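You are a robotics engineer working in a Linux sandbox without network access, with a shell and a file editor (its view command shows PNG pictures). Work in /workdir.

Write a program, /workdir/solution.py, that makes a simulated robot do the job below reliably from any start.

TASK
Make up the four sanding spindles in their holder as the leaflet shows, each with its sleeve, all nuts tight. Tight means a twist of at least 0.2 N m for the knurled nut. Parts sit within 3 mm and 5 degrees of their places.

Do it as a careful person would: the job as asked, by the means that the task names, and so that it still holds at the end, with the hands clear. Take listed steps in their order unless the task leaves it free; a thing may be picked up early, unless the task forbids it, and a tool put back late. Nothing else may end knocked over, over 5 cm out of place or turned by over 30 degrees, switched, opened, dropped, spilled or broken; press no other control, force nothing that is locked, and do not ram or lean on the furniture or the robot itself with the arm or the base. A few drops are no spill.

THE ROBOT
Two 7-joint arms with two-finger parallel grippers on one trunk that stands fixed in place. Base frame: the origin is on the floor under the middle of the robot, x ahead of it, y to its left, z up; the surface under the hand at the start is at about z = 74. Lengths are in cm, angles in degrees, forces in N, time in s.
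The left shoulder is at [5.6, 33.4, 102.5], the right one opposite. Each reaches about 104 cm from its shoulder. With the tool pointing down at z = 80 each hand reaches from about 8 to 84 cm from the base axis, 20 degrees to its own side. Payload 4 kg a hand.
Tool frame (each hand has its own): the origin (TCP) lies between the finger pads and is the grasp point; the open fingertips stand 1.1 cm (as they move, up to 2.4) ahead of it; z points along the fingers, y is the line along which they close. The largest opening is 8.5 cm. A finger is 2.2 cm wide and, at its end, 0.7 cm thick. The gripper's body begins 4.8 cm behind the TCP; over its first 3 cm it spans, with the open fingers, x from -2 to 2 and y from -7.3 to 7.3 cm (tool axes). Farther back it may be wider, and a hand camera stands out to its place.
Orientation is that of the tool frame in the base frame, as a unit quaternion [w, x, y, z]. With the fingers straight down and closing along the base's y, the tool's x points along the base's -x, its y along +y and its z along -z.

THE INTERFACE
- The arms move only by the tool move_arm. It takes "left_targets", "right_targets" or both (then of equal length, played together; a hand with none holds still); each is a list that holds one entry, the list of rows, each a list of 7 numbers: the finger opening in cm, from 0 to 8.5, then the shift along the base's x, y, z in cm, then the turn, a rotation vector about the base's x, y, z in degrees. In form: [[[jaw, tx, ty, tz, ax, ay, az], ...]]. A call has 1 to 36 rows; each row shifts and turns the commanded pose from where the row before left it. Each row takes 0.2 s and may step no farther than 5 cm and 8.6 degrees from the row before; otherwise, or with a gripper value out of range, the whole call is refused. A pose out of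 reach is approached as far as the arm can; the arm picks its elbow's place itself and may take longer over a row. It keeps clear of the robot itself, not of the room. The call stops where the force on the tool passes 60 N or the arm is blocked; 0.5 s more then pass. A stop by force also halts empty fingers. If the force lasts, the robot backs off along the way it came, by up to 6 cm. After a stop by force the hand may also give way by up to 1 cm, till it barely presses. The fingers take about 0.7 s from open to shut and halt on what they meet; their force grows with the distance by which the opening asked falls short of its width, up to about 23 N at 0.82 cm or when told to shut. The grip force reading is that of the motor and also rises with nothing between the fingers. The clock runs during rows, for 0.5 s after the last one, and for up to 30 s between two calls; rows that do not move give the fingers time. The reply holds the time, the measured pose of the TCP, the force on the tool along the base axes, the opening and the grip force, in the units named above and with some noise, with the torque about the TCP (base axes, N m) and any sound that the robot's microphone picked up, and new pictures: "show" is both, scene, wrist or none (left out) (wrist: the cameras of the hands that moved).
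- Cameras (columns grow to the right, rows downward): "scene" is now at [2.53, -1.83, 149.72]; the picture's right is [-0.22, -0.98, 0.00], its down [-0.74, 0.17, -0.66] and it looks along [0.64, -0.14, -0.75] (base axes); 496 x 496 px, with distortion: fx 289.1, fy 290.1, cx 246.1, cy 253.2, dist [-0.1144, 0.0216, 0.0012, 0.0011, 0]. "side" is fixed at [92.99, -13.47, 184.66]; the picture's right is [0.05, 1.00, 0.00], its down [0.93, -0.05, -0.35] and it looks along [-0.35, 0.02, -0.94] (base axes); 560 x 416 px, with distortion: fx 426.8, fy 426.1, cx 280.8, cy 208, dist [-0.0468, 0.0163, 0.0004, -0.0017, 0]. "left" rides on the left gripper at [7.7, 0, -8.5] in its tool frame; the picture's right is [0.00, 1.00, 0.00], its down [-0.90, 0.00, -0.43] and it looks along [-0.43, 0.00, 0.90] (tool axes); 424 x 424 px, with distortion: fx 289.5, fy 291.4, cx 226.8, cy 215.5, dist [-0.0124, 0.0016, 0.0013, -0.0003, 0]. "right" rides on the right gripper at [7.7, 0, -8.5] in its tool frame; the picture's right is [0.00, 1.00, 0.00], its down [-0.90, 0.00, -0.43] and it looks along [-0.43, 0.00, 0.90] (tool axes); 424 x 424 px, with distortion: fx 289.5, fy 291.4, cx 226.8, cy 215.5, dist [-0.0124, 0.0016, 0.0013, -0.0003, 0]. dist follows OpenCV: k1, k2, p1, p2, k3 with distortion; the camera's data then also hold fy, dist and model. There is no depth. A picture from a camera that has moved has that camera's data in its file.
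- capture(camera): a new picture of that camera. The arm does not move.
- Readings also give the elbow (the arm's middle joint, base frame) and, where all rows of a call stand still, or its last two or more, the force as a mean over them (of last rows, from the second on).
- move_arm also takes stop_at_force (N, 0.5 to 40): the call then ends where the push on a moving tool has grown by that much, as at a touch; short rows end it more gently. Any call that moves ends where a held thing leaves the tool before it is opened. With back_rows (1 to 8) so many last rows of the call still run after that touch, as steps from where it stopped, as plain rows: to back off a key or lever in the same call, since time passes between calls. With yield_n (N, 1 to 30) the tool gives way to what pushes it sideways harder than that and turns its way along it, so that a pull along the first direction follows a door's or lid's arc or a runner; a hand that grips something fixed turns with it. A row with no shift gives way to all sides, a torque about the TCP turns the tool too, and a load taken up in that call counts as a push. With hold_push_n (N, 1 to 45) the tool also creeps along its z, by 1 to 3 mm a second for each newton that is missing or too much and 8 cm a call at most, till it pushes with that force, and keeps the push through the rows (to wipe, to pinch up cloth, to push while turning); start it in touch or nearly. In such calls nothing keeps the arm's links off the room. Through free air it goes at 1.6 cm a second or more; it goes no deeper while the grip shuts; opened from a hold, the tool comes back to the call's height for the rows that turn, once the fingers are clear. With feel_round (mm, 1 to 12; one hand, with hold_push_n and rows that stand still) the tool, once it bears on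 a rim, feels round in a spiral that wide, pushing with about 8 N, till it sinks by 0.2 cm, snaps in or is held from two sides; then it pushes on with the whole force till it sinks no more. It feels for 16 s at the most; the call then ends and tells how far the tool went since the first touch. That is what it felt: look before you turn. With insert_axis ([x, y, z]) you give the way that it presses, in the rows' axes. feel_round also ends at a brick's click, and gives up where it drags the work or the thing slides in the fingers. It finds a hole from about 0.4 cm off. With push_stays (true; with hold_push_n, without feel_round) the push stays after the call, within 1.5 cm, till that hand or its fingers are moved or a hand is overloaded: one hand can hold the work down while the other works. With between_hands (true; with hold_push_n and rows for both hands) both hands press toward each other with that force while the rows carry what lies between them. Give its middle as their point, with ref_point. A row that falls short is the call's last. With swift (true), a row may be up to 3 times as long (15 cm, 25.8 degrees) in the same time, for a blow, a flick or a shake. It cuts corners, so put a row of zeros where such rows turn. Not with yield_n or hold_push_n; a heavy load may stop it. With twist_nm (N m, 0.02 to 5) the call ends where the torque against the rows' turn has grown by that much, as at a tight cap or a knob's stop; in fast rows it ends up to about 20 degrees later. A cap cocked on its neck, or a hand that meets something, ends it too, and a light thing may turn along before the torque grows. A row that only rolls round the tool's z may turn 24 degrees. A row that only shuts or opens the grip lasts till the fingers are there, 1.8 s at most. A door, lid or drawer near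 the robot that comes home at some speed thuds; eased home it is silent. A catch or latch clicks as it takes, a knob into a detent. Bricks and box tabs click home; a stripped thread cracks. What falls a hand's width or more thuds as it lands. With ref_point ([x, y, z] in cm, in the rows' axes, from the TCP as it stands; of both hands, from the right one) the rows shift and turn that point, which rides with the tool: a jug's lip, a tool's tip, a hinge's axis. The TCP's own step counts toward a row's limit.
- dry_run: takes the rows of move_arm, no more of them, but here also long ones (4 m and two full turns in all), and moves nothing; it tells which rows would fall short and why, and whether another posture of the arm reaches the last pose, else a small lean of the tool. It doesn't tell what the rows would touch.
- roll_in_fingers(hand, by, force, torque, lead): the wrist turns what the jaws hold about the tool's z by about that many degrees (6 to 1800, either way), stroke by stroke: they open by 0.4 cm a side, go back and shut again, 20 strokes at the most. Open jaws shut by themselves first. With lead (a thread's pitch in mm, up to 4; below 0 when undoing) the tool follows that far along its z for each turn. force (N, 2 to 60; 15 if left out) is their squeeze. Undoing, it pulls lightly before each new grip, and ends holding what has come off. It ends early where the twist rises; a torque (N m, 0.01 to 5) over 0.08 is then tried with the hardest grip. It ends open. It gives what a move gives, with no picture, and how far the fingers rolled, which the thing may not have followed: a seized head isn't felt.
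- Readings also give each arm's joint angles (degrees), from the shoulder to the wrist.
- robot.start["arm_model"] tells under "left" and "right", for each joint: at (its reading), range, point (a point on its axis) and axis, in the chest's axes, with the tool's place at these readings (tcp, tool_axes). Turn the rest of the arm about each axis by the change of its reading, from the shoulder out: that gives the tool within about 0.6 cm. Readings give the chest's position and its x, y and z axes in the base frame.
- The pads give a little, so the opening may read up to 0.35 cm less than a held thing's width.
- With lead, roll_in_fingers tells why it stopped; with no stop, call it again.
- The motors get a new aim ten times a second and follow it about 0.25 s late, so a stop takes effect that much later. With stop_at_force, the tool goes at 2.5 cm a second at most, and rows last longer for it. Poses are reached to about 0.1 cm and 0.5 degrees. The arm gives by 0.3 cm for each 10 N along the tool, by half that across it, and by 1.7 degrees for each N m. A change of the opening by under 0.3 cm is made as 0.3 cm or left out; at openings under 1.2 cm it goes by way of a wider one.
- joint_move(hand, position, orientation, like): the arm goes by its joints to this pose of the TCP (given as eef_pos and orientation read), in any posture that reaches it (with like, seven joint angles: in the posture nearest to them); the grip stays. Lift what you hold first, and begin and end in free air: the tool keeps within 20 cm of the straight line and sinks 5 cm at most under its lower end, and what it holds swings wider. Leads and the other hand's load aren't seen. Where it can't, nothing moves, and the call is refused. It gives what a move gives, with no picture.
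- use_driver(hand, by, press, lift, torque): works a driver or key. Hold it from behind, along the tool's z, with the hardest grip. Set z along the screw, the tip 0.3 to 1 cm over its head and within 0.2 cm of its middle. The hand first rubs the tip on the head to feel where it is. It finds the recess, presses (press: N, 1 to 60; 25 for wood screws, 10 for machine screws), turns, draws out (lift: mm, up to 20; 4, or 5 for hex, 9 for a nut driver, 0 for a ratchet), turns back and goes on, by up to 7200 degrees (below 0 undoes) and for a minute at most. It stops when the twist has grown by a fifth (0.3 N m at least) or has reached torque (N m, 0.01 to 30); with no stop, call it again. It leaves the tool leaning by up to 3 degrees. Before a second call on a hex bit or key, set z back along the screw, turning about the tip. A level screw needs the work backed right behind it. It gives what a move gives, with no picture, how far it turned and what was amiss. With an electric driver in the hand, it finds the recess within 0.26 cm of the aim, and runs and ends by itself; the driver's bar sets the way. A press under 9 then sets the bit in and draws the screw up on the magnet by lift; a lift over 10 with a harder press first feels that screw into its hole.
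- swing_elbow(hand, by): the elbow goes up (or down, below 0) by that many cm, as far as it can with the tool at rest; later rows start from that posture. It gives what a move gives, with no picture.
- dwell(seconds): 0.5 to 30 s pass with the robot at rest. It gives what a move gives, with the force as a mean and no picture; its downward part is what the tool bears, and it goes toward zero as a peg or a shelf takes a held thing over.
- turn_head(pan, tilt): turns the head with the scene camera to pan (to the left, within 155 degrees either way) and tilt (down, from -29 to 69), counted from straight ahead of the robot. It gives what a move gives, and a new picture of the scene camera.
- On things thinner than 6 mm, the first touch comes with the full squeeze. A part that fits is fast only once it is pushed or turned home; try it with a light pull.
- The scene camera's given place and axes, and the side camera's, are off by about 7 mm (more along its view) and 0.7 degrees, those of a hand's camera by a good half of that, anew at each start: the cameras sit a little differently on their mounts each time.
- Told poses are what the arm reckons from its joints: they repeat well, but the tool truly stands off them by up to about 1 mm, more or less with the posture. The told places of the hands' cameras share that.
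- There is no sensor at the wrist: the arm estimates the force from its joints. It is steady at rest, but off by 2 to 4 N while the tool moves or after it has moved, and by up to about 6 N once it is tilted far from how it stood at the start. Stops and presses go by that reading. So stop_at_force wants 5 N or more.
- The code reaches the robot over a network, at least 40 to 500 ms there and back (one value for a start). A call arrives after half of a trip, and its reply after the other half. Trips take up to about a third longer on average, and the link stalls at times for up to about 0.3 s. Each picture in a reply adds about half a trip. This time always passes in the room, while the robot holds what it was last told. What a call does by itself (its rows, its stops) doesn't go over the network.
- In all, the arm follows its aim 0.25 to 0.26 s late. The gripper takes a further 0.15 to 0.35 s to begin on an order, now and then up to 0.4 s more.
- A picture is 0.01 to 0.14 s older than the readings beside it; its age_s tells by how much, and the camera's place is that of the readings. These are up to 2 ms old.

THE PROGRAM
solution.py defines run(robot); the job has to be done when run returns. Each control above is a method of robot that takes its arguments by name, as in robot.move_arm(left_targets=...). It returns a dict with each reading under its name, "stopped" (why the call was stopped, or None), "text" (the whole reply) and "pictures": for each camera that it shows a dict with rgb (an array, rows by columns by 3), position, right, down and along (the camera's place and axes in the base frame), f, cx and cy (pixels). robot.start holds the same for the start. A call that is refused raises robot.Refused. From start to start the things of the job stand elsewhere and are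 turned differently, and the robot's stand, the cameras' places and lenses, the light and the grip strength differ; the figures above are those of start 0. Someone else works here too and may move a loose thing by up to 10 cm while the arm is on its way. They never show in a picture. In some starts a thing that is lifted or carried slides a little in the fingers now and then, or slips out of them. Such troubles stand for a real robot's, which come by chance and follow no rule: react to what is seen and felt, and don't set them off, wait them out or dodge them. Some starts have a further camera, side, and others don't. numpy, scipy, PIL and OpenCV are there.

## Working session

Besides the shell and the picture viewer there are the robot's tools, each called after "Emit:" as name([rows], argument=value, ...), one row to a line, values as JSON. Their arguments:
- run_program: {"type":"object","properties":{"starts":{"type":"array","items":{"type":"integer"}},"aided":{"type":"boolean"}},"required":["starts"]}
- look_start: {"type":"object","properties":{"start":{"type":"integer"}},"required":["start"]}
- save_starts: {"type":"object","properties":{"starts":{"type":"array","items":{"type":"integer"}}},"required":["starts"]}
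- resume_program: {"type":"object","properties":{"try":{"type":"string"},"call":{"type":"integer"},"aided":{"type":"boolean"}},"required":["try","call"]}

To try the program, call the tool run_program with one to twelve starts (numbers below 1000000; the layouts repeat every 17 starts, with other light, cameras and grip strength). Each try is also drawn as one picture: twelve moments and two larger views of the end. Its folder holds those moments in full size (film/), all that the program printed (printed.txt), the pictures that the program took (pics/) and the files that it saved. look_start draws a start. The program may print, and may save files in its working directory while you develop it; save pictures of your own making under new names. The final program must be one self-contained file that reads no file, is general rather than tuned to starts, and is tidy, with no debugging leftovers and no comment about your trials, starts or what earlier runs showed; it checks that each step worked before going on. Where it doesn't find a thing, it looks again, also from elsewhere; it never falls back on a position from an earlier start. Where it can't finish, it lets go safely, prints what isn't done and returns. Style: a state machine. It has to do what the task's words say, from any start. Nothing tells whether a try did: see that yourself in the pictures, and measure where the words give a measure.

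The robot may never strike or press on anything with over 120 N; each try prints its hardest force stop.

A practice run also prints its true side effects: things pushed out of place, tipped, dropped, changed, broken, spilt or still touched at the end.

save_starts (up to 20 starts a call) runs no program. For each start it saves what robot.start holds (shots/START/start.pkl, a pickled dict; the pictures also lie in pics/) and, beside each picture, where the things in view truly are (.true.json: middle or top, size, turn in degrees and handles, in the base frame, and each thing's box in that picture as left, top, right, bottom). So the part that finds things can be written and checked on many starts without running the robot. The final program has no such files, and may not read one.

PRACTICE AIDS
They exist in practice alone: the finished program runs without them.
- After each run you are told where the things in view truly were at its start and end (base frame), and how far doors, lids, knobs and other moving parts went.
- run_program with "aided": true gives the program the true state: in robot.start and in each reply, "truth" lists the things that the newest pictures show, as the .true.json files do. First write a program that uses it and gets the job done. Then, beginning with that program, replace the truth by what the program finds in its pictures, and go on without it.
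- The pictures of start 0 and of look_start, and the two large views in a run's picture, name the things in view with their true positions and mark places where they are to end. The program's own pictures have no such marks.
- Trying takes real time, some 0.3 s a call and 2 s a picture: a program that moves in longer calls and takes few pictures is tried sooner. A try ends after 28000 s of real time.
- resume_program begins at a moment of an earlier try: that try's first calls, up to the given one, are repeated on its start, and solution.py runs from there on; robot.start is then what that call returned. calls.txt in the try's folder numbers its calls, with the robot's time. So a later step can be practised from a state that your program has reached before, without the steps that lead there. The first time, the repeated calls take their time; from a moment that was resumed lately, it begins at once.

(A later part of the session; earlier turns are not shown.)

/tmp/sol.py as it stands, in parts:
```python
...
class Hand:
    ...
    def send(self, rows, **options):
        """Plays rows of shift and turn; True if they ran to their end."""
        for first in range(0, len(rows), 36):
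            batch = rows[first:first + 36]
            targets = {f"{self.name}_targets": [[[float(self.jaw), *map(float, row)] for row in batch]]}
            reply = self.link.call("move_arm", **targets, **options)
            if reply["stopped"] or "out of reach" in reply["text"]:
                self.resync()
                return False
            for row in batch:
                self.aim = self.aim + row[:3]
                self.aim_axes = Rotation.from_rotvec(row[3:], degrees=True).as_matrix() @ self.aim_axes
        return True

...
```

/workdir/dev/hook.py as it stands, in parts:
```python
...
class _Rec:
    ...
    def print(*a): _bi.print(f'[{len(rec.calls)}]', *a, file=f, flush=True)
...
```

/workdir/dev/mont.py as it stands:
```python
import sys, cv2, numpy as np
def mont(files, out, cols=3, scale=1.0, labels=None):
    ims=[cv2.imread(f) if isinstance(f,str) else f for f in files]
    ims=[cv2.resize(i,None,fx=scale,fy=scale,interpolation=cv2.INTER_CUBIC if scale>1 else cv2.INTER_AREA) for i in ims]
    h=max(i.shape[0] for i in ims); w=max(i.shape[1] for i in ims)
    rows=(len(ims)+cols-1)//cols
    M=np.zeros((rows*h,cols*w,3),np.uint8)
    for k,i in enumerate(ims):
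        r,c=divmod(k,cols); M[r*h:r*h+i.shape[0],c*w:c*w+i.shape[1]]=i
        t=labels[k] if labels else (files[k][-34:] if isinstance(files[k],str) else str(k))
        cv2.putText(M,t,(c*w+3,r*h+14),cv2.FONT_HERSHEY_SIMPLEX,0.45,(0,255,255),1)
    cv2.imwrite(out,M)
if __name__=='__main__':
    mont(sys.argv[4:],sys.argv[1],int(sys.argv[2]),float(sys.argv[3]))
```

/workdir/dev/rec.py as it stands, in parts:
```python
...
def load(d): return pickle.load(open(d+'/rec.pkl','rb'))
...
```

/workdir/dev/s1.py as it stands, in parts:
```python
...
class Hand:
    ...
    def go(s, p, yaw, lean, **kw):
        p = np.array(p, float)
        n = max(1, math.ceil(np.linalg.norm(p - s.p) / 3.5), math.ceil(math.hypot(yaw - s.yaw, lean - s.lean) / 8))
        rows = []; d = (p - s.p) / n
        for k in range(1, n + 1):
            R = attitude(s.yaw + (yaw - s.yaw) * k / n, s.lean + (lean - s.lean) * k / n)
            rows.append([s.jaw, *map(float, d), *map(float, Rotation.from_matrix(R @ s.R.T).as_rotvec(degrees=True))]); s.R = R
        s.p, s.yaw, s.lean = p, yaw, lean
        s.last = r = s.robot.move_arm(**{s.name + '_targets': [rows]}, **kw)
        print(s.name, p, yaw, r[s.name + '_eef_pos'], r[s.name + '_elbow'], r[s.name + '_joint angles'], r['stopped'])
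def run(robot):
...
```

```bash
cd /workdir; cat src/p6_job.py
```

```text
# ---------------------------------------------------------------- the job

TABLE = 74.0
SOFT_SQUEEZE = 0.32     # a harder grip cracks a sleeve and closes a drum's bore
NUT_TORQUE, THREAD_LEAD = 0.3, 1.25
SETBACKS_PER_STEP = 8


class State(Enum):
    SURVEY = auto()
    CALIBRATE = auto()
    NEXT_STEP = auto()
    CHOOSE = auto()
    SEARCH = auto()
    APPROACH = auto()
    GRASP = auto()
    SET_DOWN = auto()
    ALIGN = auto()
    FIT = auto()
    TIGHTEN = auto()
    CHECK = auto()
    RESEAT = auto()
    RECOVER = auto()
    FINISH = auto()
    END = auto()


@dataclass(eq=False)
class Step:
    """One part to be put on one spindle."""
    kind: Kind
    spindle: int
    setbacks: int = 0
    offered: bool = False       # a part has been over the spindle, and may be on it
    tight: bool = False
    done: bool = False

    def __str__(self):
        return f"{self.kind} on the {SIZES[self.spindle]} spindle"

    @property
    def seat(self):
        """The height of the seated part's foot over the table."""
        if self.kind is NUT:
            return DRUM_TOP + (WASHERS[0].height if self.spindle else 0.0)
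        return DRUM_TOP if self.kind.family == "washer" else FLANGE_TOP


class Job:
    """The state machine: each state is the method of its name, which gives the next state."""

    def __init__(self, robot):
        self.link = Link(robot)
        self.left, self.right = Hand(self.link, "left"), Hand(self.link, "right")
        self.steps = [Step(kind, SIZES.index(kind.size)) for kind in DRUMS + SLEEVES + WASHERS]
        self.steps += [Step(NUT, spindle) for spindle in range(4)]
        self.views = []         # the pictures of the survey
        self.scene = None
        self.stations = []      # for each spindle: the hand that fits its parts, its yaw, and where it sees the axis
        self.step = self.grip = None
        self.hand = self.left   # the hand at work; the other one is parked
        self.held = None        # the part in its fingers, in the tool frame
        self.viewpoints = []    # from where the step's part is still to be looked for

    def run(self):
        state = State.SURVEY
        while state is not State.END:
            try:
                state = getattr(self, state.name.lower())()
            except (Trouble, self.link.robot.Refused) as trouble:
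                print(f"{self.step or 'getting ready'}: {trouble}")
                state = self.after_trouble(state)

    def after_trouble(self, state):
        if state is State.FINISH:
            return State.END
        if self.step is None:
            return State.FINISH
        self.step.setbacks += 1
        return State.RECOVER if self.step.setbacks <= SETBACKS_PER_STEP + 2 else State.FINISH

    # ---- moving about and looking

    @property
    def table(self):
        return self.scene.table if self.scene else TABLE

    def use(self, hand):
        if hand is not self.hand:
            self.park()
            self.hand = hand

    def park(self):
        self.travel(Pose(np.array(PARKING[self.hand.name]), 180 * self.hand.side))

    def rise(self):
        pose = self.hand.pose
        if pose.at[2] < self.table + TRAVEL - 0.5:
            self.hand.must_go(self.hand.within_reach(pose.at_height(self.table + TRAVEL)), step=1.5)

    def travel(self, goal):
        """Crosses the bench at a safe height, to the goal or to a place above it."""
        hand = self.hand
        self.rise()
        start, end = hand.pose, hand.within_reach(goal.at_height(max(goal.at[2], self.table + TRAVEL)))
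        for waypoint in plan_route(self.scene, hand, start, end) if self.scene else [end]:
            stride = 1 if hand is self.left else 2
            legs = 1 + int(max(abs(waypoint.yaw - start.yaw) / 60, apart(waypoint.at, start.at) / 20) / stride)
            for leg in range(1, legs + 1):
                hand.must_go(start.towards(waypoint, leg / legs))
                hand.lift_elbow()
            start = waypoint

    def overview(self, x, y):
        """The hand and pose that look straight down on a place from high up."""
        hand = self.left if y > 0 else self.right
        return hand, Pose(np.array([x, y, self.table + OVERVIEW]), 180 * hand.side, 28)

    def look_from(self, hand, pose):
        self.use(hand)
        self.travel(pose)
        return hand.look()

    def further_viewpoints(self):
        places = [(42, y) for y in (-12, -36, -60)] + [(72, y) for y in (-60, -36, -12, 6, 24)]
        places += [(58, 22), (42, 22), (42, 2), (58, 2), (58, -12), (58, -36), (58, -60)]
        return [self.overview(x, y) for x, y in places]

    def viewpoints_around(self, place):
        """Close views of a place from several sides."""
        hand = min((self.left, self.right), key=lambda hand: apart(hand.shoulder, place))
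        at = np.array([*place[:2], self.table + TRAVEL + 5])
        poses = [hand.within_reach(Pose(at, hand.yaw_at(at, winding), 10)) for winding in (180, 250, 110)]
        return [(hand, pose) for pose in poses if hand.reaches(pose) and self.scene.clearance(pose, hand_points(OPEN)) > 1]

    def free_spot(self, near, suits):
        spot = next((spot for spot in self.scene.free_spots(near) if suits(spot)), None)
        if spot is None:
            raise Trouble("no free place on the table")
        return spot

    # ---- getting ready

    def survey(self):
        """Looks over the bench with both hand cameras, and finds the holder and the leaflet."""
        for y in (-12, -36, -60, 22, 2):
            self.views.append(self.look_from(*self.overview(58, y)))
        others = iter(self.further_viewpoints())
        while (holder := find_holder(self.views, TABLE)) is None:
            viewpoint = next(others, None)
            if viewpoint is None:
                raise Trouble("the holder is not to be seen")
            self.views.append(self.look_from(*viewpoint))
        self.rebuild_scene(holder)
        return State.CALIBRATE

    def rebuild_scene(self, holder):
        self.scene = Scene(holder, find_leaflet(self.views, holder.origin[2]))
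        for view in self.views:
            self.scene.observe(view)

    def calibrate(self):
        """Sights the flanges from all sides and feels the table's height, to correct holder and cameras."""
        holder = self.scene.holder
        for hand, along in ((self.left, 4), (self.right, 12)):
            at = holder.to_base([along, 0, TRAVEL + 1])
            for winding in (220, 290, 130, 45):
                pose = hand.within_reach(Pose(at, hand.yaw_at(at, winding)))
                if hand.reaches(pose) and self.scene.clearance(pose, hand_points(OPEN)) > 1:
                    self.views.append(self.look_from(hand, pose))
        holder = Frame(np.array([*holder.origin[:2], self.feel_table()]), holder.yaw)
        for _ in range(2):
            sightings = [(view, seen) for view in self.views if (seen := sight_flanges(view, holder, view.fingers))]
            if len(sightings) < 3:
                raise Trouble("the holder's flanges are not to be seen")
            holder = calibrate(sightings, holder, 0.04)
            for view in self.views:
                view.place()
        self.rebuild_scene(holder)
        self.stations = [self.sight_spindle(spindle) for spindle in range(4)]
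        return State.NEXT_STEP

    def feel_table(self):
        hand = self.hand

        def over(spot):
            return Pose(spot + (fingertip(3.0) + 3) * UP, hand.yaw_at(spot, 180))

        pose = over(self.free_spot(self.scene.holder.to_base([12, -12, 0]), lambda spot: can_work(hand, over(spot), TABLE)))
        hand.jaw = 3.0
        self.travel(pose)
        hand.must_go(pose, stop_at_force=2 * TOUCH)
        if not hand.touch_down(6, 0.15):
            raise Trouble("the table is not to be felt")
        height = hand.position[2] - fingertip(hand.opening)
        self.rise()
        hand.jaw = OPEN
        return height

    def sight_spindle(self, spindle):
        """Measures a spindle's place in the posture in which parts are put on it."""
        flange = flanges(self.scene.holder)[spindle]
        at = flange.foot + (TRAVEL - 2 - FLANGE_TOP) * UP
        poses = {hand: Pose(at, hand.yaw_along(self.scene.holder.yaw, at)) for hand in (self.right, self.left)}
        hand = next((hand for hand in poses if can_work(hand, poses[hand], self.table)),
                    min(poses, key=lambda hand: apart(hand.shoulder, at)))
        self.use(hand)
        self.travel(poses[hand])
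        hand.must_go(poses[hand])
        view = hand.look()
        hidden = view.fingers | view.cover([Solid(Kind("spindle", "", 0.65, 6.4), flange.foot).points()], 2)
        seen = fit_solid(view, flange, hidden, (0.15, 0.15, 0, 0, 0, 0.05))
        axis = seen.foot if seen.support > 0.7 and apart(seen.foot, flange.foot) < 0.25 else flange.foot
        return hand, poses[hand].yaw, axis - FLANGE_TOP * UP

    # ---- fetching a part

    def next_step(self):
        """Takes up the first step that is neither done nor given up, and needs none that was given up."""
        given_up = {step.spindle for step in self.steps if not step.done and step.setbacks > SETBACKS_PER_STEP}
        self.step = next((step for step in self.steps if not step.done and step.spindle not in given_up), None)
        self.viewpoints = self.further_viewpoints()
        return State.CHOOSE if self.step else State.FINISH

    def choose(self):
        """Chooses part, hand and grip: if it can, so that the part goes straight to its spindle."""
        parts = [part for part in self.scene.loose if part.kind == self.step.kind]
        winding = (170, 250, 100)[self.step.setbacks % 3]
        fitter = self.stations[self.step.spindle][0]
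        grips = [plan_grip(self.scene, part, fitter, [0], winding) for part in parts]
        if not any(grips):
            grips = [plan_grip(self.scene, part, hand, range(0, 50, 10), winding)
                     for part in parts for hand in (self.left, self.right)]
        if not any(grips):
            return State.SEARCH
        self.grip = min(filter(None, grips), key=lambda grip: grip.cost - 10 * grip.part.support)
        return State.APPROACH

    def search(self):
        if not self.viewpoints:
            print(f"{self.step}: found no such part within reach")
            self.step.setbacks = SETBACKS_PER_STEP + 1
            return State.NEXT_STEP
        self.hand.jaw = OPEN
        self.scene.observe(self.look_from(*self.viewpoints.pop(0)))
        return State.CHOOSE

    def approach(self):
        """Comes down over the part in two stages, and measures it anew at each."""
        hand = self.grip.hand
        self.use(hand)
        self.rise()
        hand.jaw = self.grip.opening
        self.travel(self.grip.pose)
        self.confirm_part()
        part, pose = self.grip.part, self.grip.pose
        hand.must_go(pose.at_height(pose.at[2] + part.kind.height - TIP_OVER_FOOT[part.kind.family] + 2.5), step=1.5)
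        self.confirm_part()
        return State.GRASP

    def confirm_part(self):
        old, pose = self.grip.part, self.grip.pose
        shown = self.scene.observe(self.hand.look())
        part = next((part for part in shown if part.kind == old.kind and apart(part.foot, old.foot) < 1.5), None)
        if part is None:
            self.scene.forget(old)
            self.viewpoints = self.viewpoints_around(old.foot) + self.further_viewpoints()
            raise Trouble("the part is not where it was seen")
        self.grip = replace(self.grip, part=part, pose=grip_pose(part, pose.yaw, pose.lean, self.table))
        if self.scene.clearance(self.grip.pose, hand_points(self.grip.opening), part) < 0.15:
            raise Trouble("something is in the fingers' way")

    def grasp(self):
        """Shuts the fingers on the part, and measures how it sits in them."""
        hand, part, pose = self.hand, self.grip.part, self.grip.pose
        width = 2 * part.kind.radius
        hand.must_go(pose.at_height(hand.aim[2]))
        if part.kind.family == "washer" and part.foot[2] < self.table + 1:
            hand.must_go(pose.at_height(pose.at[2] + 0.2), step=0.5, stop_at_force=1.5 * TOUCH)
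            if not hand.touch_down(1.2, 0.08):
                raise Trouble("the table is not to be felt")
            pose = pose.at_height(hand.position[2] + (fingertip(width) - fingertip(hand.opening)) * pose.axes[:, 2] @ -UP)
            hand.must_go(pose)
        else:
            hand.must_go(pose, step=0.5, stop_at_force=1.5 * TOUCH)
            hand.settle(pose)
        hand.set_jaw(width - SOFT_SQUEEZE if part.kind.family in ("drum", "sleeve") else 0.0)
        if not self.grips(part.kind):
            raise Trouble(f"the fingers shut to {hand.opening:.2f} cm, not on the part")
        self.hold(part)
        self.scene.forget(part)
        self.hold(self.measure_held(hand.look(), self.carried, (0.2, 0.1, 0, 0, 0, 0.08)))
        self.viewpoints = self.further_viewpoints()
        direct = hand is self.stations[self.step.spindle][0] and pose.lean == 0
        return State.ALIGN if direct else State.SET_DOWN

    def grips(self, kind):
        return abs(self.hand.opening - 2 * kind.radius) < 0.3 and self.hand.read("grip_force") > 1.5

    def hold(self, part):
        axes = self.hand.axes
        self.held = part.moved(-axes.T @ self.hand.position, axes.T)

    @property
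    def carried(self):
        """The held part in the base frame."""
        return self.held.moved(self.hand.position, self.hand.axes)

    def measure_held(self, view, guess, slack):
        hidden = view.fingers | view.cover(self.scene.alike(guess.kind))
        part = fit_solid(view, guess, hidden, slack, (6, 3, 2), self.hand.pose.yaw)
        if part.support < 0.6:
            raise Trouble("the part does not sit in the fingers as it should")
        return part

    def follow_slide(self, view):
        """Measures how far the held part has slid down in the fingers, and takes that into account."""
        known = self.carried
        slide = best_shift(view, [known], view.fingers, np.arange(0.1, -2, -0.05)[:, None] * UP)
        part = self.measure_held(view, replace(known, foot=known.foot + slide), (0.04, 0.04, 0.2, 0, 1.5, 0.02))
        slid = known.foot[2] - part.foot[2]
        if part.tilt > 3:
            self.hold(part)
            raise Trouble("the part has turned in the fingers")
        if slid > 0.25:
            self.hold(replace(known, foot=known.foot - slid * UP))
        return slid

    def set_down(self):
        """Stands the part on a free spot from which the fitting hand can take it upright."""
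        hand, kind = self.hand, self.held.kind
        fitter, _, axis = self.stations[self.step.spindle]
        points = hand_points(2 * kind.radius + 1.6)

        def over(spot):
            return carrying_pose(self.held, spot, hand.yaw_at(spot, 180))

        def suits(spot):
            return (can_work(hand, over(spot), self.table) and self.scene.clearance(over(spot), points) > 1.5
                    and apart(spot, PARKING["left"]) > 25 and apart(spot, fitter.shoulder) < 64
                    and plan_grip(self.scene, Solid(kind, spot), fitter, [0], 170))

        spot = self.free_spot(axis, suits)
        self.travel(over(spot))
        self.scene.observe(hand.look(), self.carried)
        if not suits(spot):
            raise Trouble("the spot is not free any more")
        hand.must_go(over(spot + 3 * UP), step=1.5)
        hand.must_go(over(spot + 1 * UP), step=0.5, stop_at_force=1.5 * TOUCH)
        hand.touch_down(1.5, 0.12)
        self.scene.loose.append(Solid(kind, np.array([*self.carried.foot[:2], self.table]), support=1.0))
        self.let_go(kind)
        self.step.offered = False
        return State.CHOOSE

    def let_go(self, kind):
        self.hand.set_jaw(2 * kind.radius + 1.4)
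        self.held = None
        self.rise()

    # ---- putting it on

    def align(self):
        """Brings the part over its spindle, as it sits in the fingers now."""
        hand, (_, yaw, axis) = self.hand, self.stations[self.step.spindle]
        above = axis + (SPINDLE_TIP + 1.6) * UP
        self.travel(carrying_pose(self.held, above, yaw))
        self.step.offered = True
        hand.must_go(carrying_pose(self.held, above, yaw), step=1.0)
        if self.follow_slide(hand.look()) > (1.5 if self.step.kind.height > 2 else 0.25):
            raise Trouble("the part has slid too far in the fingers")
        pose = carrying_pose(self.held, above - 1.0 * UP, yaw)
        hand.must_go(pose, step=0.3)
        hand.settle(pose)
        return State.FIT

    def foot_height(self):
        return self.carried.foot[2] - self.table

    def fit(self):
        """Lowers the part on to its seat; a nut only on to the start of the thread."""
        hand, family = self.hand, self.step.kind.family
        over_seat, tolerance, step = {"washer": (0.2, 0.3, 0.15), "nut": (THREAD_RUN, 0.16, 0.06)}.get(family, (0, 1.5, 0.2))
        rest = self.step.seat + over_seat
        for _ in range(3):
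            hand.touch_down(self.foot_height() - rest + 0.4, step)
            if not self.grips(self.step.kind):
                raise Trouble("the part has left the fingers")
            if self.foot_height() < rest + tolerance:
                break
            hand.send([np.zeros(6)] * 2, hold_push_n=7, feel_round=3)
            hand.resync()
        else:
            raise Trouble("the part does not go on")
        if family == "nut":
            return State.TIGHTEN
        self.let_go(self.step.kind)
        return State.CHECK

    def tighten(self):
        """Runs the nut down its thread until the twist has risen to the torque."""
        hand, self.held = self.hand, None
        for _ in range(5):
            reply = self.link.call("roll_in_fingers", hand=hand.name, by=720, torque=NUT_TORQUE, lead=THREAD_LEAD)
            if reply["stopped"]:
                break
        self.step.tight = "torque asked for" in (reply["stopped"] or "")
        hand.resync()
        self.let_go(self.step.kind)
        hand.lift_elbow()
        return State.CHECK

    def check(self):
        """Looks whether the part sits on its seat; if none shows, also from two other sides."""
        step = self.step
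        hand, yaw, axis = self.stations[step.spindle]
        seat = Solid(step.kind, axis + step.seat * UP)
        hand.jaw = OPEN
        for other_yaw in (yaw, hand.yaw_at(axis, 185), hand.yaw_at(axis, 130)):
            view = self.look_from(hand, Pose(axis + TRAVEL * UP, other_yaw))
            hidden = view.fingers | view.cover(self.scene.alike(step.kind))
            if part := find_on_spindle(view, seat, SPINDLE_TIP + 0.3 - step.seat, hidden):
                break
        else:
            step.offered = step.tight = False
            return State.CHOOSE
        if part.foot[2] - seat.foot[2] > 0.35 or part.tilt > 5 or step.kind is NUT and not step.tight:
            self.grip = Grip(hand, part, grip_pose(part, yaw, 0, self.table), 2 * step.kind.radius + 1.6)
            return State.RESEAT
        self.scene.mounted.append(seat)
        self.scene.observe(view)
        step.done = True
        return State.NEXT_STEP

    def reseat(self):
        """Takes hold of a part that hangs on its spindle, to lift or unscrew it and put it on anew."""
        hand, step = self.hand, self.step
        print(f"{step}: not home yet")
        step.setbacks += 1
        if step.setbacks > SETBACKS_PER_STEP:
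            return State.NEXT_STEP
        hand.jaw = self.grip.opening
        self.travel(self.grip.pose)
        if step.kind is not NUT:
            return State.GRASP
        hand.must_go(self.grip.pose, step=0.5, stop_at_force=1.5 * TOUCH)
        if step.setbacks % 2:
            return State.TIGHTEN
        step.tight = False
        for _ in range(2):
            if self.link.call("roll_in_fingers", hand=hand.name, by=-1440, lead=-THREAD_LEAD)["stopped"]:
                break
        hand.resync()
        hand.set_jaw(0.0)
        if not self.grips(NUT):
            raise Trouble("the nut is not in the fingers")
        pose = hand.pose
        self.hold(Solid(NUT, pose.at + self.grip.part.foot - self.grip.pose.at))
        return State.SET_DOWN

    # ---- after a setback, and at the end

    def recover(self):
        hand = self.hand
        hand.resync()
        if self.held and not self.grips(self.held.kind):
            self.held = None
            self.step.offered |= apart(hand.position, self.stations[self.step.spindle][2]) < 6
            self.viewpoints = self.viewpoints_around(hand.position) + self.further_viewpoints()
        if self.held:
            self.rise()
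            return State.SET_DOWN
        hand.set_jaw(max(hand.jaw, self.grip.opening if self.grip else OPEN))
        self.rise()
        if self.step.setbacks > SETBACKS_PER_STEP:
            return State.NEXT_STEP
        return State.CHECK if self.step.offered else State.CHOOSE

    def finish(self):
        undone = [str(step) for step in self.steps if not step.done]
        print("Not done: " + "; ".join(undone) if undone else "All four spindles are made up and their nuts are tight.")
        self.hand.resync()
        if self.held:
            self.hand.touch_down(self.foot_height() + 0.5, 0.3)
            self.let_go(self.held.kind)
        self.park()
        return State.END


def run(robot):
    Job(robot).run()
```

```bash
cd /workdir; cat dev/trace.py dev/hook.py dev/lg.py dev/pv.py dev/ev.py dev/rec.py dev/ed.py dev/build.sh; ls runs/010_start29; tail -25 runs/010_start29/log.txt
```

```text
# ---- development trace
def _wrap(name):
    f = getattr(Job, name)
    def g(self, *a, **k):
        r = f(self, *a, **k); h = self.hand
        np.set_printoptions(suppress=True, precision=2, linewidth=200)
        x = ''
        if name == 'choose' and r is State.APPROACH:
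            q = self.grip; x = f'{q.hand.name} {q.part.foot} w{q.hand.winding(q.pose):.0f} l{q.pose.lean} c{q.cost:.1f}'
        elif name == 'next_step': x = f'===== {self.step}'
        elif name == 'calibrate': x = f'{self.scene.holder} ' + ' '.join(f'{s[0].name[0]}{s[2][:2]}' for s in self.stations) + f' loose {len(self.scene.loose)}'
        elif name == 'measure_held':
            c = self.carried; x = f'{r.foot} d{h.axes.T @ (r.foot - c.foot)} tilt {r.tilt:.1f} g{r.grown:.2f} s{r.support:.2f} v{r.visible:.2f} o{h.opening} gf{h.read("grip_force")}'
        else: x = f'{h.name} {h.position} F{h.read("ft_force")}' + (f' foot {self.foot_height():.2f}' if self.held else '')
        print(f't{self.link.reply["t"]:.0f} {name}', x); return r
    setattr(Job, name, g)
for _n in [s.name.lower() for s in State if s is not State.END] + ['measure_held']: _wrap(_n)
_lg = Job.let_go
def _let_go(self, k):
    if self.held: print(f'   let go at {self.foot_height():.2f} F{self.hand.read("ft_force")}')
    _lg(self, k)
Job.let_go = _let_go

_fos = find_on_spindle
def find_on_spindle(view, seat, *a):
    p = _fos(view, seat, *a)
    print('   on spindle', p and f'{p.foot - seat.foot} tilt {p.tilt:.0f} s{p.support:.2f} v{p.visible:.2f}'); return p


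# ---- development hook: records every call
import pickle as _pk, traceback as _tb, builtins as _bi
class _Rec:
    def __init__(s, robot):
        s._r = robot; s.start = robot.start; s.Refused = robot.Refused; s.calls = []
    def __getattr__(s, name):
        f = getattr(s._r, name)
        def g(**kw):
            try:
                r = f(**kw)
            except s._r.Refused as e:
                s.calls.append((name, kw, 'REFUSED ' + str(e))); raise
            s.calls.append((name, kw, r)); return r
        return g
_run = run
def run(robot):
    global print
    rec = _Rec(robot); f = open('log.txt', 'w')
    def print(*a): _bi.print(f'[{len(rec.calls)}]', *a, file=f, flush=True)
    try:
        _run(rec)
    except Exception:
        print(_tb.format_exc()); _bi.print(_tb.format_exc()[-600:])
    finally:
        _pk.dump((rec.start, rec.calls), open('rec.pkl', 'wb'))
import sys,re
for d in sys.argv[1:]:
    print('##',d); L=open(d+'/log.txt').read().splitlines()
    for i,l in enumerate(L):
        if not re.match(r'\[\d+\] (t\d+ |   )',l): print(re.sub(r'the (right|left) hand stopped: stopped in |; the commanded pose.*| on the| spindle','',l)[:170])
    print(L[-1][:60])
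# pv.py cols scale run:call ...  -> montage of the newest capture at or before each call number of the log
from rec import *
C={};ims=[];lab=[]
for a in sys.argv[3:]:
    d,ns=a.split(':'); r,s=d.split('_'); d=f'/workdir/runs/{int(r):03d}_start{s}'
    if d not in C: C[d]=list(shots(d))
    for n in ns.split(','):
        i,h,r=[x for x in C[d] if x[0]<int(n)][-1]; ims.append(np.array(r['pictures'][h]['rgb'])[...,::-1].copy()); lab.append(f'{s}:{i+1} {h[0]}')
mont(ims,'/workdir/dev/m.png',int(sys.argv[1]),float(sys.argv[2]),lab)
# offline data: calibrated views with truth
from rec import *
import itertools
S=mod()
def cal(d):
    f=d+'/cal.pkl'
    if not os.path.exists(f):
        M={'left':np.zeros(6),'right':np.zeros(6)}
        vs=[S.View(r['pictures'][h],r[h+'_eef_pos'],r[h+'_opening'],M[h]) for i,h,r in itertools.islice(shots(d),13)]
        H=S.find_holder(vs[:5],74)
        for it in range(2):
            H=S.calibrate([(v,s) for v in vs if (s:=S.sight_flanges(v,H,v.fingers))],H,.04)
            for v in vs: v.place()
        L=S.find_leaflet(vs,74); pickle.dump((H.origin,H.yaw,M,(L.origin,L.yaw)),open(f,'wb'))
    o,y,M,L=pickle.load(open(f,'rb')); return S.Frame(o,y),M,S.Frame(*L)
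def kind_of(t):
    k=[q for f in S.FAMILIES.values() for q in f if q.family in t['name'] and q.size in t['name'] and 'stand' not in t['name']]
    return k[0] if k else None
def frames(d):
    H,M,L=cal(d)
    for i,h,r in shots(d):
        v=S.View(r['pictures'][h],r[h+'_eef_pos'],r[h+'_opening'],M[h]); v.i=i+1; v.g=r[h+'_grip_force']; v.h=h
        sc=S.Scene(H,L); v.T=[]
        for t in r.get('truth') or []:
            k=kind_of(t)
            if not k: continue
            s=S.Solid(k,np.array(t['centre'])-[0,0,k.height/2]); s.t=t; v.T.append(s)
            s.where='held' if v.g>1.5 and np.linalg.norm(s.middle-v.tcp)<4.5 else 'mounted' if min(S.apart(s.foot,f.foot) for f in S.flanges(H))<.6 else 'loose'
            if s.where=='mounted': sc.mounted.append(s)
        yield v,sc
def crop(v,s,half=50):
    c=np.int32(np.clip(v.project(s.middle),half,423-half)); return v.rgb[c[1]-half:c[1]+half,c[0]-half:c[0]+half,::-1].astype(np.uint8)
def pmap(f,xs):
    from multiprocessing import Pool
    cv2.setNumThreads(1); return Pool(2).map(f,xs,1)
import pickle,glob,sys,os,numpy as np,cv2
np.set_printoptions(suppress=True,precision=2,linewidth=170)
sys.path.insert(0,'/workdir/dev')
from mont import mont
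def load(d): return pickle.load(open(d+'/rec.pkl','rb'))
def src(parts=None):
    fs=sorted(glob.glob('/workdir/src/p*.py'))
    return '\n\n'.join(open(f).read().rstrip('\n')+'\n' for f in fs[:parts])
def mod(parts=None):
    import types
    m=types.ModuleType('sol'); sys.modules['sol']=m; open('/tmp/sol.py','w').write(src(parts)); exec(compile(src(parts),'/tmp/sol.py','exec'),m.__dict__); return m
def shots(d):
    s,calls=load(d)
    last=s
    for i,(n,kw,r) in enumerate(calls):
        if isinstance(r,dict) and 'left_eef_pos' in r: last=r
        if n=='capture' and kw['camera'] in('left','right'): yield i,kw['camera'],{**last,**r}
def truth(d):
    s,calls=load(d); T={}
    for r in [s]+[c[2] for c in calls if isinstance(c[2],dict)]:
        for t in r.get('truth') or []: T[(t['name'],tuple(t['centre']))]=t
    return list(T.values())
def sub(p,*pairs):
    p='/workdir/src/'+p; s=open(p).read()
    for a,b in pairs:
        if isinstance(a,tuple):
            i=s.index(a[0]); j=s.index(a[1],i) if a[1] else len(s); s=s[:i]+b+s[j:]
        else:
            assert s.count(a)==1,(p,a,s.count(a)); s=s.replace(a,b)
    open(p,'w').write(s)
cd /workdir; (python3 -c "import sys; sys.path.insert(0,'dev'); from rec import *; print(src(),end='')"; for f in "$@"; do cat dev/$f.py; done) > solution.py; python3 -m pyflakes solution.py 2>/dev/null; python3 -c "import solution"; wc -l solution.py
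calls.txt
film
film.png
log.txt
pics
printed.txt
rec.pkl
solution.py
[19] t32 survey left [ 57.89   1.94 105.99] F[0.3, 0.8, -0.8]
[29] getting ready: the left hand stopped: out of reach
[29] Not done: small drum on the small spindle; medium drum on the medium spindle; large drum on the large spindle; thin sleeve on the thin spindle; small sleeve on the small spindle; medium sleeve on the medium spindle; large sleeve on the large spindle; small washer on the small spindle; medium washer on the medium spindle; large washer on the large spindle; nut on the thin spindle; nut on the small spindle; nut on the medium spindle; nut on the large spindle
[36] t63 finish left [ 38.13  25.15 102.12] F[1.4, -0.9, -0.8]
```

```bash
cd /workdir; cat > dev/cl.py <<'E'
# cl.py run a b : calls a..b (1-based) with joints
from rec import *
r,s=sys.argv[1].split('_'); d=f'/workdir/runs/{int(r):03d}_start{s}'
st,calls=load(d)
for i in range(int(sys.argv[2])-1,min(int(sys.argv[3]),len(calls))):
    n,kw,r=calls[i]
    h=kw.get('hand') or kw.get('camera') or ('left' if 'left_targets' in kw else 'right')
    if isinstance(r,str): print(i+1,n,r); continue
    o={k:v for k,v in kw.items() if 'targets' not in k and k not in('hand','camera')}
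    if n=='move_arm':
        R=np.array(kw[h+'_targets'][0]); o['rows']=len(R); o['sum']=R[:,1:].sum(0).round(1).tolist(); o['jaw']=round(R[-1,0],2)
    if h+'_eef_pos' not in r: print(i+1,n,h); continue
    print(i+1,n,h[0],o,'->',r[h+'_eef_pos'],'J',np.round(r[h+'_joint angles']).astype(int).tolist(),'E',np.round(r[h+'_elbow']).astype(int).tolist(),'F',r[h+'_ft_force'],'o',r[h+'_opening'],(r['stopped'] or '')[:100], r['text'][r['text'].find('out of reach')-120:][:330].replace('\n',' ') if 'out of reach' in r['text'] else '')
E
python3 dev/cl.py 10_29 17 32; python3 dev/cl.py 10_25 376 385; grep -n -A22 '===== small washer' runs/010_start25/log.txt | cut -c1-170
```

```text
17 capture left
18 move_arm l {'rows': 7, 'sum': [0.0, -20.0, -0.0, 0.0, 0.0, 0.0], 'jaw': np.float64(8.5)} -> [57.89, 1.94, 105.99] J [37, 26, -4, 78, 23, 57, -50] E [21, 23, 140] F [0.3, 0.8, -0.8] o 8.51  
19 capture left
20 move_arm l {'rows': 5, 'sum': [2.4, -11.6, -7.0, -0.0, 0.1, -1.8], 'jaw': np.float64(8.5)} -> [60.22, -9.63, 98.99] J [45, 41, -3, 63, 25, 58, -56] E [26, 14, 134] F [-1.2, -0.1, -0.7] o 8.51  
21 move_arm l {'rows': 5, 'sum': [2.5, -11.5, -7.0, -0.0, -0.1, -1.8], 'jaw': np.float64(8.5)} -> [62.69, -21.17, 92.02] J [51, 61, -2, 35, 24, 67, -54] E [30, 5, 123] F [-0.8, 0.7, 0.1] o 8.51  
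22 capture left
23 move_arm l {'rows': 7, 'sum': [-0.1, -0.0, 0.0, -1.7, -3.4, -44.9], 'jaw': np.float64(8.5)} -> [62.63, -21.23, 92.07] J [33, 53, -24, 59, 24, 40, -8] E [34, 15, 128] F [-0.9, 0.5, -0.2] o 8.51  
24 move_arm l {'rows': 7, 'sum': [0.1, 0.0, -0.0, -3.7, -1.3, -45.1], 'jaw': np.float64(8.5)} -> [62.78, -21.12, 91.97] J [20, 69, -52, 37, 20, 63, 54] E [43, 21, 118] F [1.5, -0.3, 0.3] o 8.51  
25 swing_elbow l {'by': 25} -> [62.75, -21.13, 91.97] J [26, 63, -21, 38, -14, 63, 66] E [40, 17, 122] F [0.8, 0.1, -0.4] o 8.51  _force: 0.1 left_joint angles: [26.1, 63.3, -20.6, 37.5, -14.4, 62.6, 65.8] left_elbow: [39.91, 17.01, 121.6] left hand out of reach, approached as far as the arm can: row 1 right_eef_pos: [29.93, -45.08, 109.91] right_orientation: [0.001, 1.0, -0.003, 0.001] right_ft_force: [-0.9, -2.4, 1.6] right_moment: [0.19, -0.19, -0.24] r
26 capture left
27 move_arm l {'rows': 7, 'sum': [-14.8, 0.0, 0.0, 16.1, -7.3, -42.4], 'jaw': np.float64(8.5)} -> [47.95, -21.12, 92.09] J [40, 62, -19, 31, -1, 87, 87] E [35, 10, 122] F [2.1, -0.1, 0.2] o 8.51  
28 move_arm l {'rows': 1, 'sum': [-0.0, 0.0, 0.0, 0.0, -0.0, -0.0], 'jaw': np.float64(8.5)} -> [47.96, -21.12, 91.97] J [40, 62, -19, 32, -1, 87, 87] E [35, 10, 122] F [1.6, 0.4, -0.1] o 8.51  
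29 move_arm l {'rows': 10, 'sum': [14.9, 0.0, 0.0, 18.9, -45.2, -42.4], 'jaw': np.float64(8.5)} -> [51.16, -21.0, 92.0] J [47, 73, -12, 2, 5, 105, 96] E [34, 4, 115] F [1.8, 0.4, -0.3] o 8.51  ip_force: 0.0 left_joint angles: [47.0, 73.2, -11.6, 2.4, 4.9, 105.0, 96.3] left_elbow: [33.79, 3.91, 114.81] left hand out of reach, approached as far as the arm can: row 3 (row 3: joint 4 at its end (1 is at the shoulder); short by 1.2 cm and 5.0 degrees) right_eef_pos: [29.93, -45.08, 109.91] right_orientation: [0.001, 1.0, -
30 move_arm l {'rows': 6, 'sum': [-1.6, 0.0, 0.0, 1.5, -0.8, 36.4], 'jaw': np.float64(8.5)} -> [49.66, -21.0, 92.02] J [47, 61, -7, 30, 2, 86, 58] E [31, 6, 123] F [2.6, -0.5, -1.0] o 8.51  
31 move_arm l {'rows': 6, 'sum': [-1.6, 0.0, 0.0, 1.6, 0.1, 36.4], 'jaw': np.float64(8.5)} -> [48.05, -20.98, 92.03] J [51, 57, 0, 37, -1, 82, 21] E [28, 6, 125] F [0.9, 1.5, -0.7] o 8.51  
32 move_arm l {'rows': 6, 'sum': [-0.0, 15.3, 3.3, -0.0, -0.0, -0.0], 'jaw': np.float64(8.5)} -> [48.08, -5.58, 95.38] J [40, 37, -2, 70, 0, 69, 31] E [26, 17, 136] F [1.0, -0.6, -0.3] o 8.51  
376 move_arm l {'rows': 10, 'sum': [0.0, -0.0, 14.4, 0.1, -0.1, -0.0], 'jaw': np.float64(3.8)} -> [53.0, 0.12, 91.01] J [34, 35, -1, 84, 0, 51, 0] E [26, 20, 137] F [0.1, -0.2, -0.5] o 3.85  
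377 move_arm l {'rows': 6, 'sum': [-7.5, 12.5, 5.5, 2.3, 4.6, 17.7], 'jaw': np.float64(3.8)} -> [45.52, 12.62, 96.49] J [30, 19, 4, 99, -1, 56, -9] E [18, 26, 142] F [1.7, -2.6, 0.3] o 3.85  
378 move_arm l {'rows': 6, 'sum': [-7.5, 12.4, 5.5, 0.8, 5.1, 17.7], 'jaw': np.float64(3.8)} -> [37.97, 25.05, 102.04] J [22, 5, 10, 106, -1, 69, -12] E [10, 32, 144] F [1.5, -1.9, -0.2] o 3.85  
379 move_arm r {'rows': 9, 'sum': [11.5, 22.5, -9.5, -0.0, -0.1, -17.3], 'jaw': np.float64(4.0)} -> [41.43, -22.54, 100.59] J [143, -20, 113, 103, 19, 70, -53] E [18, -40, 142] F [-0.2, 0.4, -1.5] o 4.03  
380 swing_elbow r {'by': 25} -> [41.37, -22.56, 100.56] J [165, -12, 146, 103, 7, 67, -38] E [15, -34, 144] F [1.1, 0.4, -0.5] o 4.03   0.1 right_joint angles: [164.8, -12.2, 146.1, 102.9, 7.1, 67.4, -38.4] right_elbow: [14.71, -33.57, 143.71] right hand out of reach, approached as far as the arm can: row 1 chest position: [-0.0, -0.0, 102.47] chest axes: [[1.0, 0.0, 0.0], [0.0, 1.0, 0.0], [0.0, 0.0, 1.0]] head pan, tilt: [-18.3, 46.1]
381 move_arm r {'rows': 10, 'sum': [11.6, 22.6, -9.5, -0.1, -0.3, -17.2], 'jaw': np.float64(4.0)} -> [50.76, -4.3, 92.85] J [175, -63, 93, 80, 63, 92, -107] E [43, -35, 122] F [0.5, 0.7, -0.8] o 4.03  ce: 0.0 right_joint angles: [175.3, -63.0, 92.8, 80.3, 62.8, 91.8, -106.7] right_elbow: [43.2, -34.8, 122.2] right hand out of reach, approached as far as the arm can: row 9 (row 9: joint 1 at its end (1 is at the shoulder); short by 2.5 cm and 2.0 degrees) right joints allow a turn about the tool's z of: [70.0, -280.0] chest po
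382 move_arm r {'rows': 1, 'sum': [0.0, 0.0, 0.0, 0.0, 0.0, 0.0], 'jaw': np.float64(4.0)} -> [50.87, -4.26, 92.82] J [175, -64, 92, 80, 64, 93, -107] E [43, -35, 122] F [0.0, 1.7, -2.2] o 4.03  
383 move_arm r {'rows': 11, 'sum': [1.1, 2.2, -0.9, -0.1, -0.1, 73.3], 'jaw': np.float64(4.0)} -> [51.03, -4.3, 92.8] J [175, -63, 93, 80, 63, 91, -104] E [43, -35, 122] F [-0.3, 1.8, -0.7] o 4.03  : 0.0 right_joint angles: [175.2, -62.9, 92.8, 80.5, 63.3, 91.4, -104.2] right_elbow: [43.11, -34.9, 122.21] right hand out of reach, approached as far as the arm can: row 1 (row 1: joint 1 at its end (1 is at the shoulder); short by 0.3 cm and 4.0 degrees) right joints allow a turn about the tool's z of: [70.0, -280.0] chest po
384 move_arm r {'rows': 1, 'sum': [0.0, 0.0, 0.0, 0.0, 0.0, 0.0], 'jaw': np.float64(4.0)} -> [51.02, -4.29, 92.81] J [175, -63, 93, 81, 63, 91, -104] E [43, -35, 122] F [-0.5, 1.7, -0.8] o 4.03  
385 move_arm r {'rows': 11, 'sum': [1.9, 4.3, -1.8, -0.4, 0.6, 73.9], 'jaw': np.float64(4.0)} -> [51.14, -4.3, 92.81] J [175, -61, 95, 80, 61, 90, -102] E [43, -35, 123] F [-0.4, 1.5, -0.9] o 4.03  : 0.0 right_joint angles: [175.2, -61.4, 95.3, 80.4, 61.3, 89.5, -102.0] right_elbow: [42.62, -34.8, 123.19] right hand out of reach, approached as far as the arm can: row 1 (row 1: joint 1 at its end (1 is at the shoulder); short by 0.4 cm and 6.0 degrees) right joints allow a turn about the tool's z of: [70.0, -280.0] chest po
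107:[330] t532 next_step ===== small washer on the small spindle
108-[330] t532 choose right [ 62.67 -35.84  90.9 ] F[-1.2, 1.7, -3.1]
109-[332] t536 search right [ 41.97 -12.05 106.01] F[1.5, -0.2, -2.9]
110-[332] t536 choose right [ 41.97 -12.05 106.01] F[1.5, -0.2, -2.9]
111-[335] t540 search right [ 41.94 -36.11 105.99] F[0.2, 0.9, -1.4]
112-[335] t540 choose right [ 41.94 -36.11 105.99] F[0.2, 0.9, -1.4]
113-[337] t542 search right [ 42.04 -60.03 106.04] F[-0.7, -0.9, -1.8]
114-[337] t542 choose right [ 42.04 -60.03 106.04] F[-0.7, -0.9, -1.8]
115-[340] t547 search right [ 72.06 -60.   106.05] F[-0.9, 1.1, -2.1]
116-[340] t547 choose right [ 72.06 -60.   106.05] F[-0.9, 1.1, -2.1]
117-[343] t551 search right [ 71.97 -35.95 106.03] F[0.1, -0.6, -0.3]
118-[343] t551 choose right [ 71.97 -35.95 106.03] F[0.1, -0.6, -0.3]
119-[346] t554 search right [ 71.96 -12.08 106.01] F[0.4, -0.1, -1.1]
120-[346] t554 choose left [74.54  9.4  76.21] w150 l10 c1.7
121-[355] t569 approach left [74.56  9.41 81.34] F[0.8, 0.1, -1.0]
122-[362] t576 measure_held [74.49  9.3  76.21] d[-0.04 -0.03 -0.01] tilt 0.0 g-0.07 s1.00 v0.71 o2.31 gf26.7
123-[362] t576 grasp left [74.52  9.35 78.47] F[1.0, 0.3, 0.4] foot 2.20
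124-[367] small washer on the small spindle: the spot is not free any more
125-[367] t584 recover left [ 49.1  -21.91  90.88] F[0.1, -0.6, 0.0] foot 14.61
126-[374]    let go at 0.32 F[0.9, -0.3, 0.7]
127-[376] t599 set_down left [53.    0.12 91.01] F[0.1, -0.2, -0.5]
128-[376] t599 choose right [52.93  0.01 74.01] w250 l0 c0.0
129-[381] small washer on the small spindle: the right hand stopped: out of reach
```

```bash
cd /workdir; cat > dev/js.py <<'E'
from rec import *
for d in sorted(glob.glob('/workdir/runs/'+sys.argv[1])):
    st,calls=load(d); out=d[-11:]
    for h in('left','right'):
        R=[c[2] for c in calls if isinstance(c[2],dict) and h+'_elbow' in c[2]]
        J=np.array([r[h+'_joint angles'] for r in R]); E=np.array([r[h+'_elbow'] for r in R])
        out+=f' {h[0]} '+' '.join(f'{J[:,k].min():.0f}..{J[:,k].max():.0f}' for k in (0,1,2,3))+f' Ey {E[:,1].min():.0f}..{E[:,1].max():.0f} |'
    print(out)
E
python3 dev/js.py '010*'; python3 - <<'E'
import sys; sys.path.insert(0,'/workdir/dev')
from rec import *
st,calls=load('/workdir/runs/010_start25')
import pprint; pprint.pprint(st['arm_model']['right'],width=200,compact=True)
last=None
for i,(n,kw,r) in enumerate(calls[:382]):
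    if isinstance(r,dict) and 'right_elbow' in r and 328<i:
        J=np.round(r['right_joint angles']).astype(int).tolist()
        if J!=last: print(i+1,n,r['right_eef_pos'],J,r['right_elbow'])
        last=J
E
```

```text
010_start17 l -2..49 -7..65 -28..52 34..118 Ey 5..36 | r -33..66 -12..66 -44..65 33..121 Ey -53..-12 |
010_start19 l 20..66 4..63 -32..50 42..127 Ey -1..32 | r -27..49 -7..65 -41..37 38..136 Ey -45..-11 |
010_start20 l -39..64 -7..67 -70..31 31..139 Ey -1..40 | r -30..42 -14..60 -64..57 50..141 Ey -44..-12 |
010_start21 l 14..60 4..68 -34..35 32..107 Ey -0..32 | r -30..56 -7..68 -35..48 33..136 Ey -44..-11 |
010_start22 l -5..75 4..75 -41..46 33..108 Ey 2..34 | r -34..33 -7..65 -79..29 38..119 Ey -47..-16 |
010_start23 l -35..56 5..66 -65..25 24..107 Ey 1..44 | r -31..47 -7..64 -56..28 37..129 Ey -45..-13 |
010_start24 l -4..57 4..69 -31..20 31..107 Ey 1..34 | r -34..32 -9..68 -44..36 32..122 Ey -51..-17 |
010_start25 l -26..62 4..67 -48..22 33..107 Ey 1..39 | r -29..176 -70..66 -35..174 33..138 Ey -55..-15 |
010_start27 l -5..61 4..67 -47..33 34..108 Ey -0..34 | r -35..36 -13..68 -34..75 30..121 Ey -55..-14 |
010_start28 l -29..54 4..65 -51..26 32..115 Ey 3..39 | r -29..39 -7..65 -34..30 35..119 Ey -48..-16 |
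010_start29 l 6..51 5..73 -52..6 2..106 Ey 4..33 | r -31..32 -6..23 -56..7 76..103 Ey -42..-27 |
010_start30 l -10..67 4..61 -40..38 52..129 Ey -1..35 | r -28..58 -8..61 -47..43 47..140 Ey -47..-11 |
{'at': [4.81, 21.67, -34.65, 83.77, 12.41, 78.45, 139.93],
 'axis': [[0.0, 0.0, 1.0], [-0.0839, 0.9965, 0.0], [-0.3679, -0.031, -0.9293], [-0.5955, 0.7754, 0.2099], [-0.7499, -0.6303, 0.201], [-0.6435, 0.7654, -0.0006], [0.0003, 0.001, 1.0]],
 'point': [[6.0, -33.0, -12.84], [6.05, -33.54, 0.0], [13.84, -33.52, 19.55], [21.2, -32.37, 39.24], [36.45, -18.74, 35.18], [44.38, -12.05, 33.05], [44.37, -12.05, 16.31]],
 'range': [[-175.0, 175.0], [-126.0, 126.0], [-175.0, 175.0], [2.0, 145.0], [-175.0, 175.0], [-117.0, 117.0], [-175.0, 175.0]],
 'slides': [False, False, False, False, False, False, False],
 'tcp': [44.36, -12.07, 2.1],
 'tool_axes': [[-1.0, 0.0003, 0.0003], [0.0003, 1.0, -0.001], [-0.0003, -0.001, -1.0]]}
331 move_arm [41.97, -12.05, 106.01] [168, 1, 128, 112, 23, 49, -52] [5.12, -31.19, 144.51]
333 move_arm [41.95, -36.19, 105.99] [134, 14, 157, 121, -22, 47, 33] [-0.01, -24.29, 143.2]
334 swing_elbow [41.94, -36.11, 105.99] [134, 14, 156, 121, -21, 47, 33] [-0.1, -24.28, 143.18]
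336 move_arm [42.04, -60.03, 106.04] [98, -7, 150, 104, -23, 54, 64] [8.32, -37.59, 144.3]
338 move_arm [72.08, -60.06, 106.0] [136, -42, 148, 54, 12, 62, 20] [27.48, -51.01, 133.91]
339 swing_elbow [72.06, -60.0, 106.05] [140, -41, 157, 54, 3, 62, 24] [28.09, -49.0, 134.6]
341 move_arm [71.95, -36.09, 106.01] [154, -33, 143, 72, 24, 53, -11] [26.92, -41.4, 138.11]
342 swing_elbow [71.97, -35.95, 106.03] [159, -31, 153, 72, 17, 52, -6] [26.6, -39.2, 138.69]
344 move_arm [71.97, -12.08, 106.0] [176, -44, 124, 62, 55, 70, -47] [34.72, -33.69, 133.19]
345 swing_elbow [71.96, -12.08, 106.01] [175, -44, 124, 62, 55, 70, -46] [34.7, -33.82, 133.3]
347 move_arm [50.87, -28.48, 107.98] [128, -22, 101, 94, 29, 70, -30] [16.3, -44.09, 141.77]
348 swing_elbow [50.98, -28.53, 107.98] [136, -15, 118, 93, 18, 67, -20] [14.4, -39.12, 143.31]
349 move_arm [29.96, -45.01, 109.98] [101, 10, 142, 103, -7, 85, 41] [6.1, -24.79, 143.81]
350 swing_elbow [30.0, -45.01, 109.95] [101, 10, 141, 103, -6, 85, 41] [6.11, -24.9, 143.8]
379 move_arm [41.43, -22.54, 100.59] [143, -20, 113, 103, 19, 70, -53] [17.89, -40.21, 142.21]
380 swing_elbow [41.37, -22.56, 100.56] [165, -12, 146, 103, 7, 67, -38] [14.71, -33.57, 143.71]
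381 move_arm [50.76, -4.3, 92.85] [175, -63, 93, 80, 63, 92, -107] [43.2, -34.8, 122.2]
382 move_arm [50.87, -4.26, 92.82] [175, -64, 92, 80, 64, 93, -107] [43.38, -34.81, 121.81]
```

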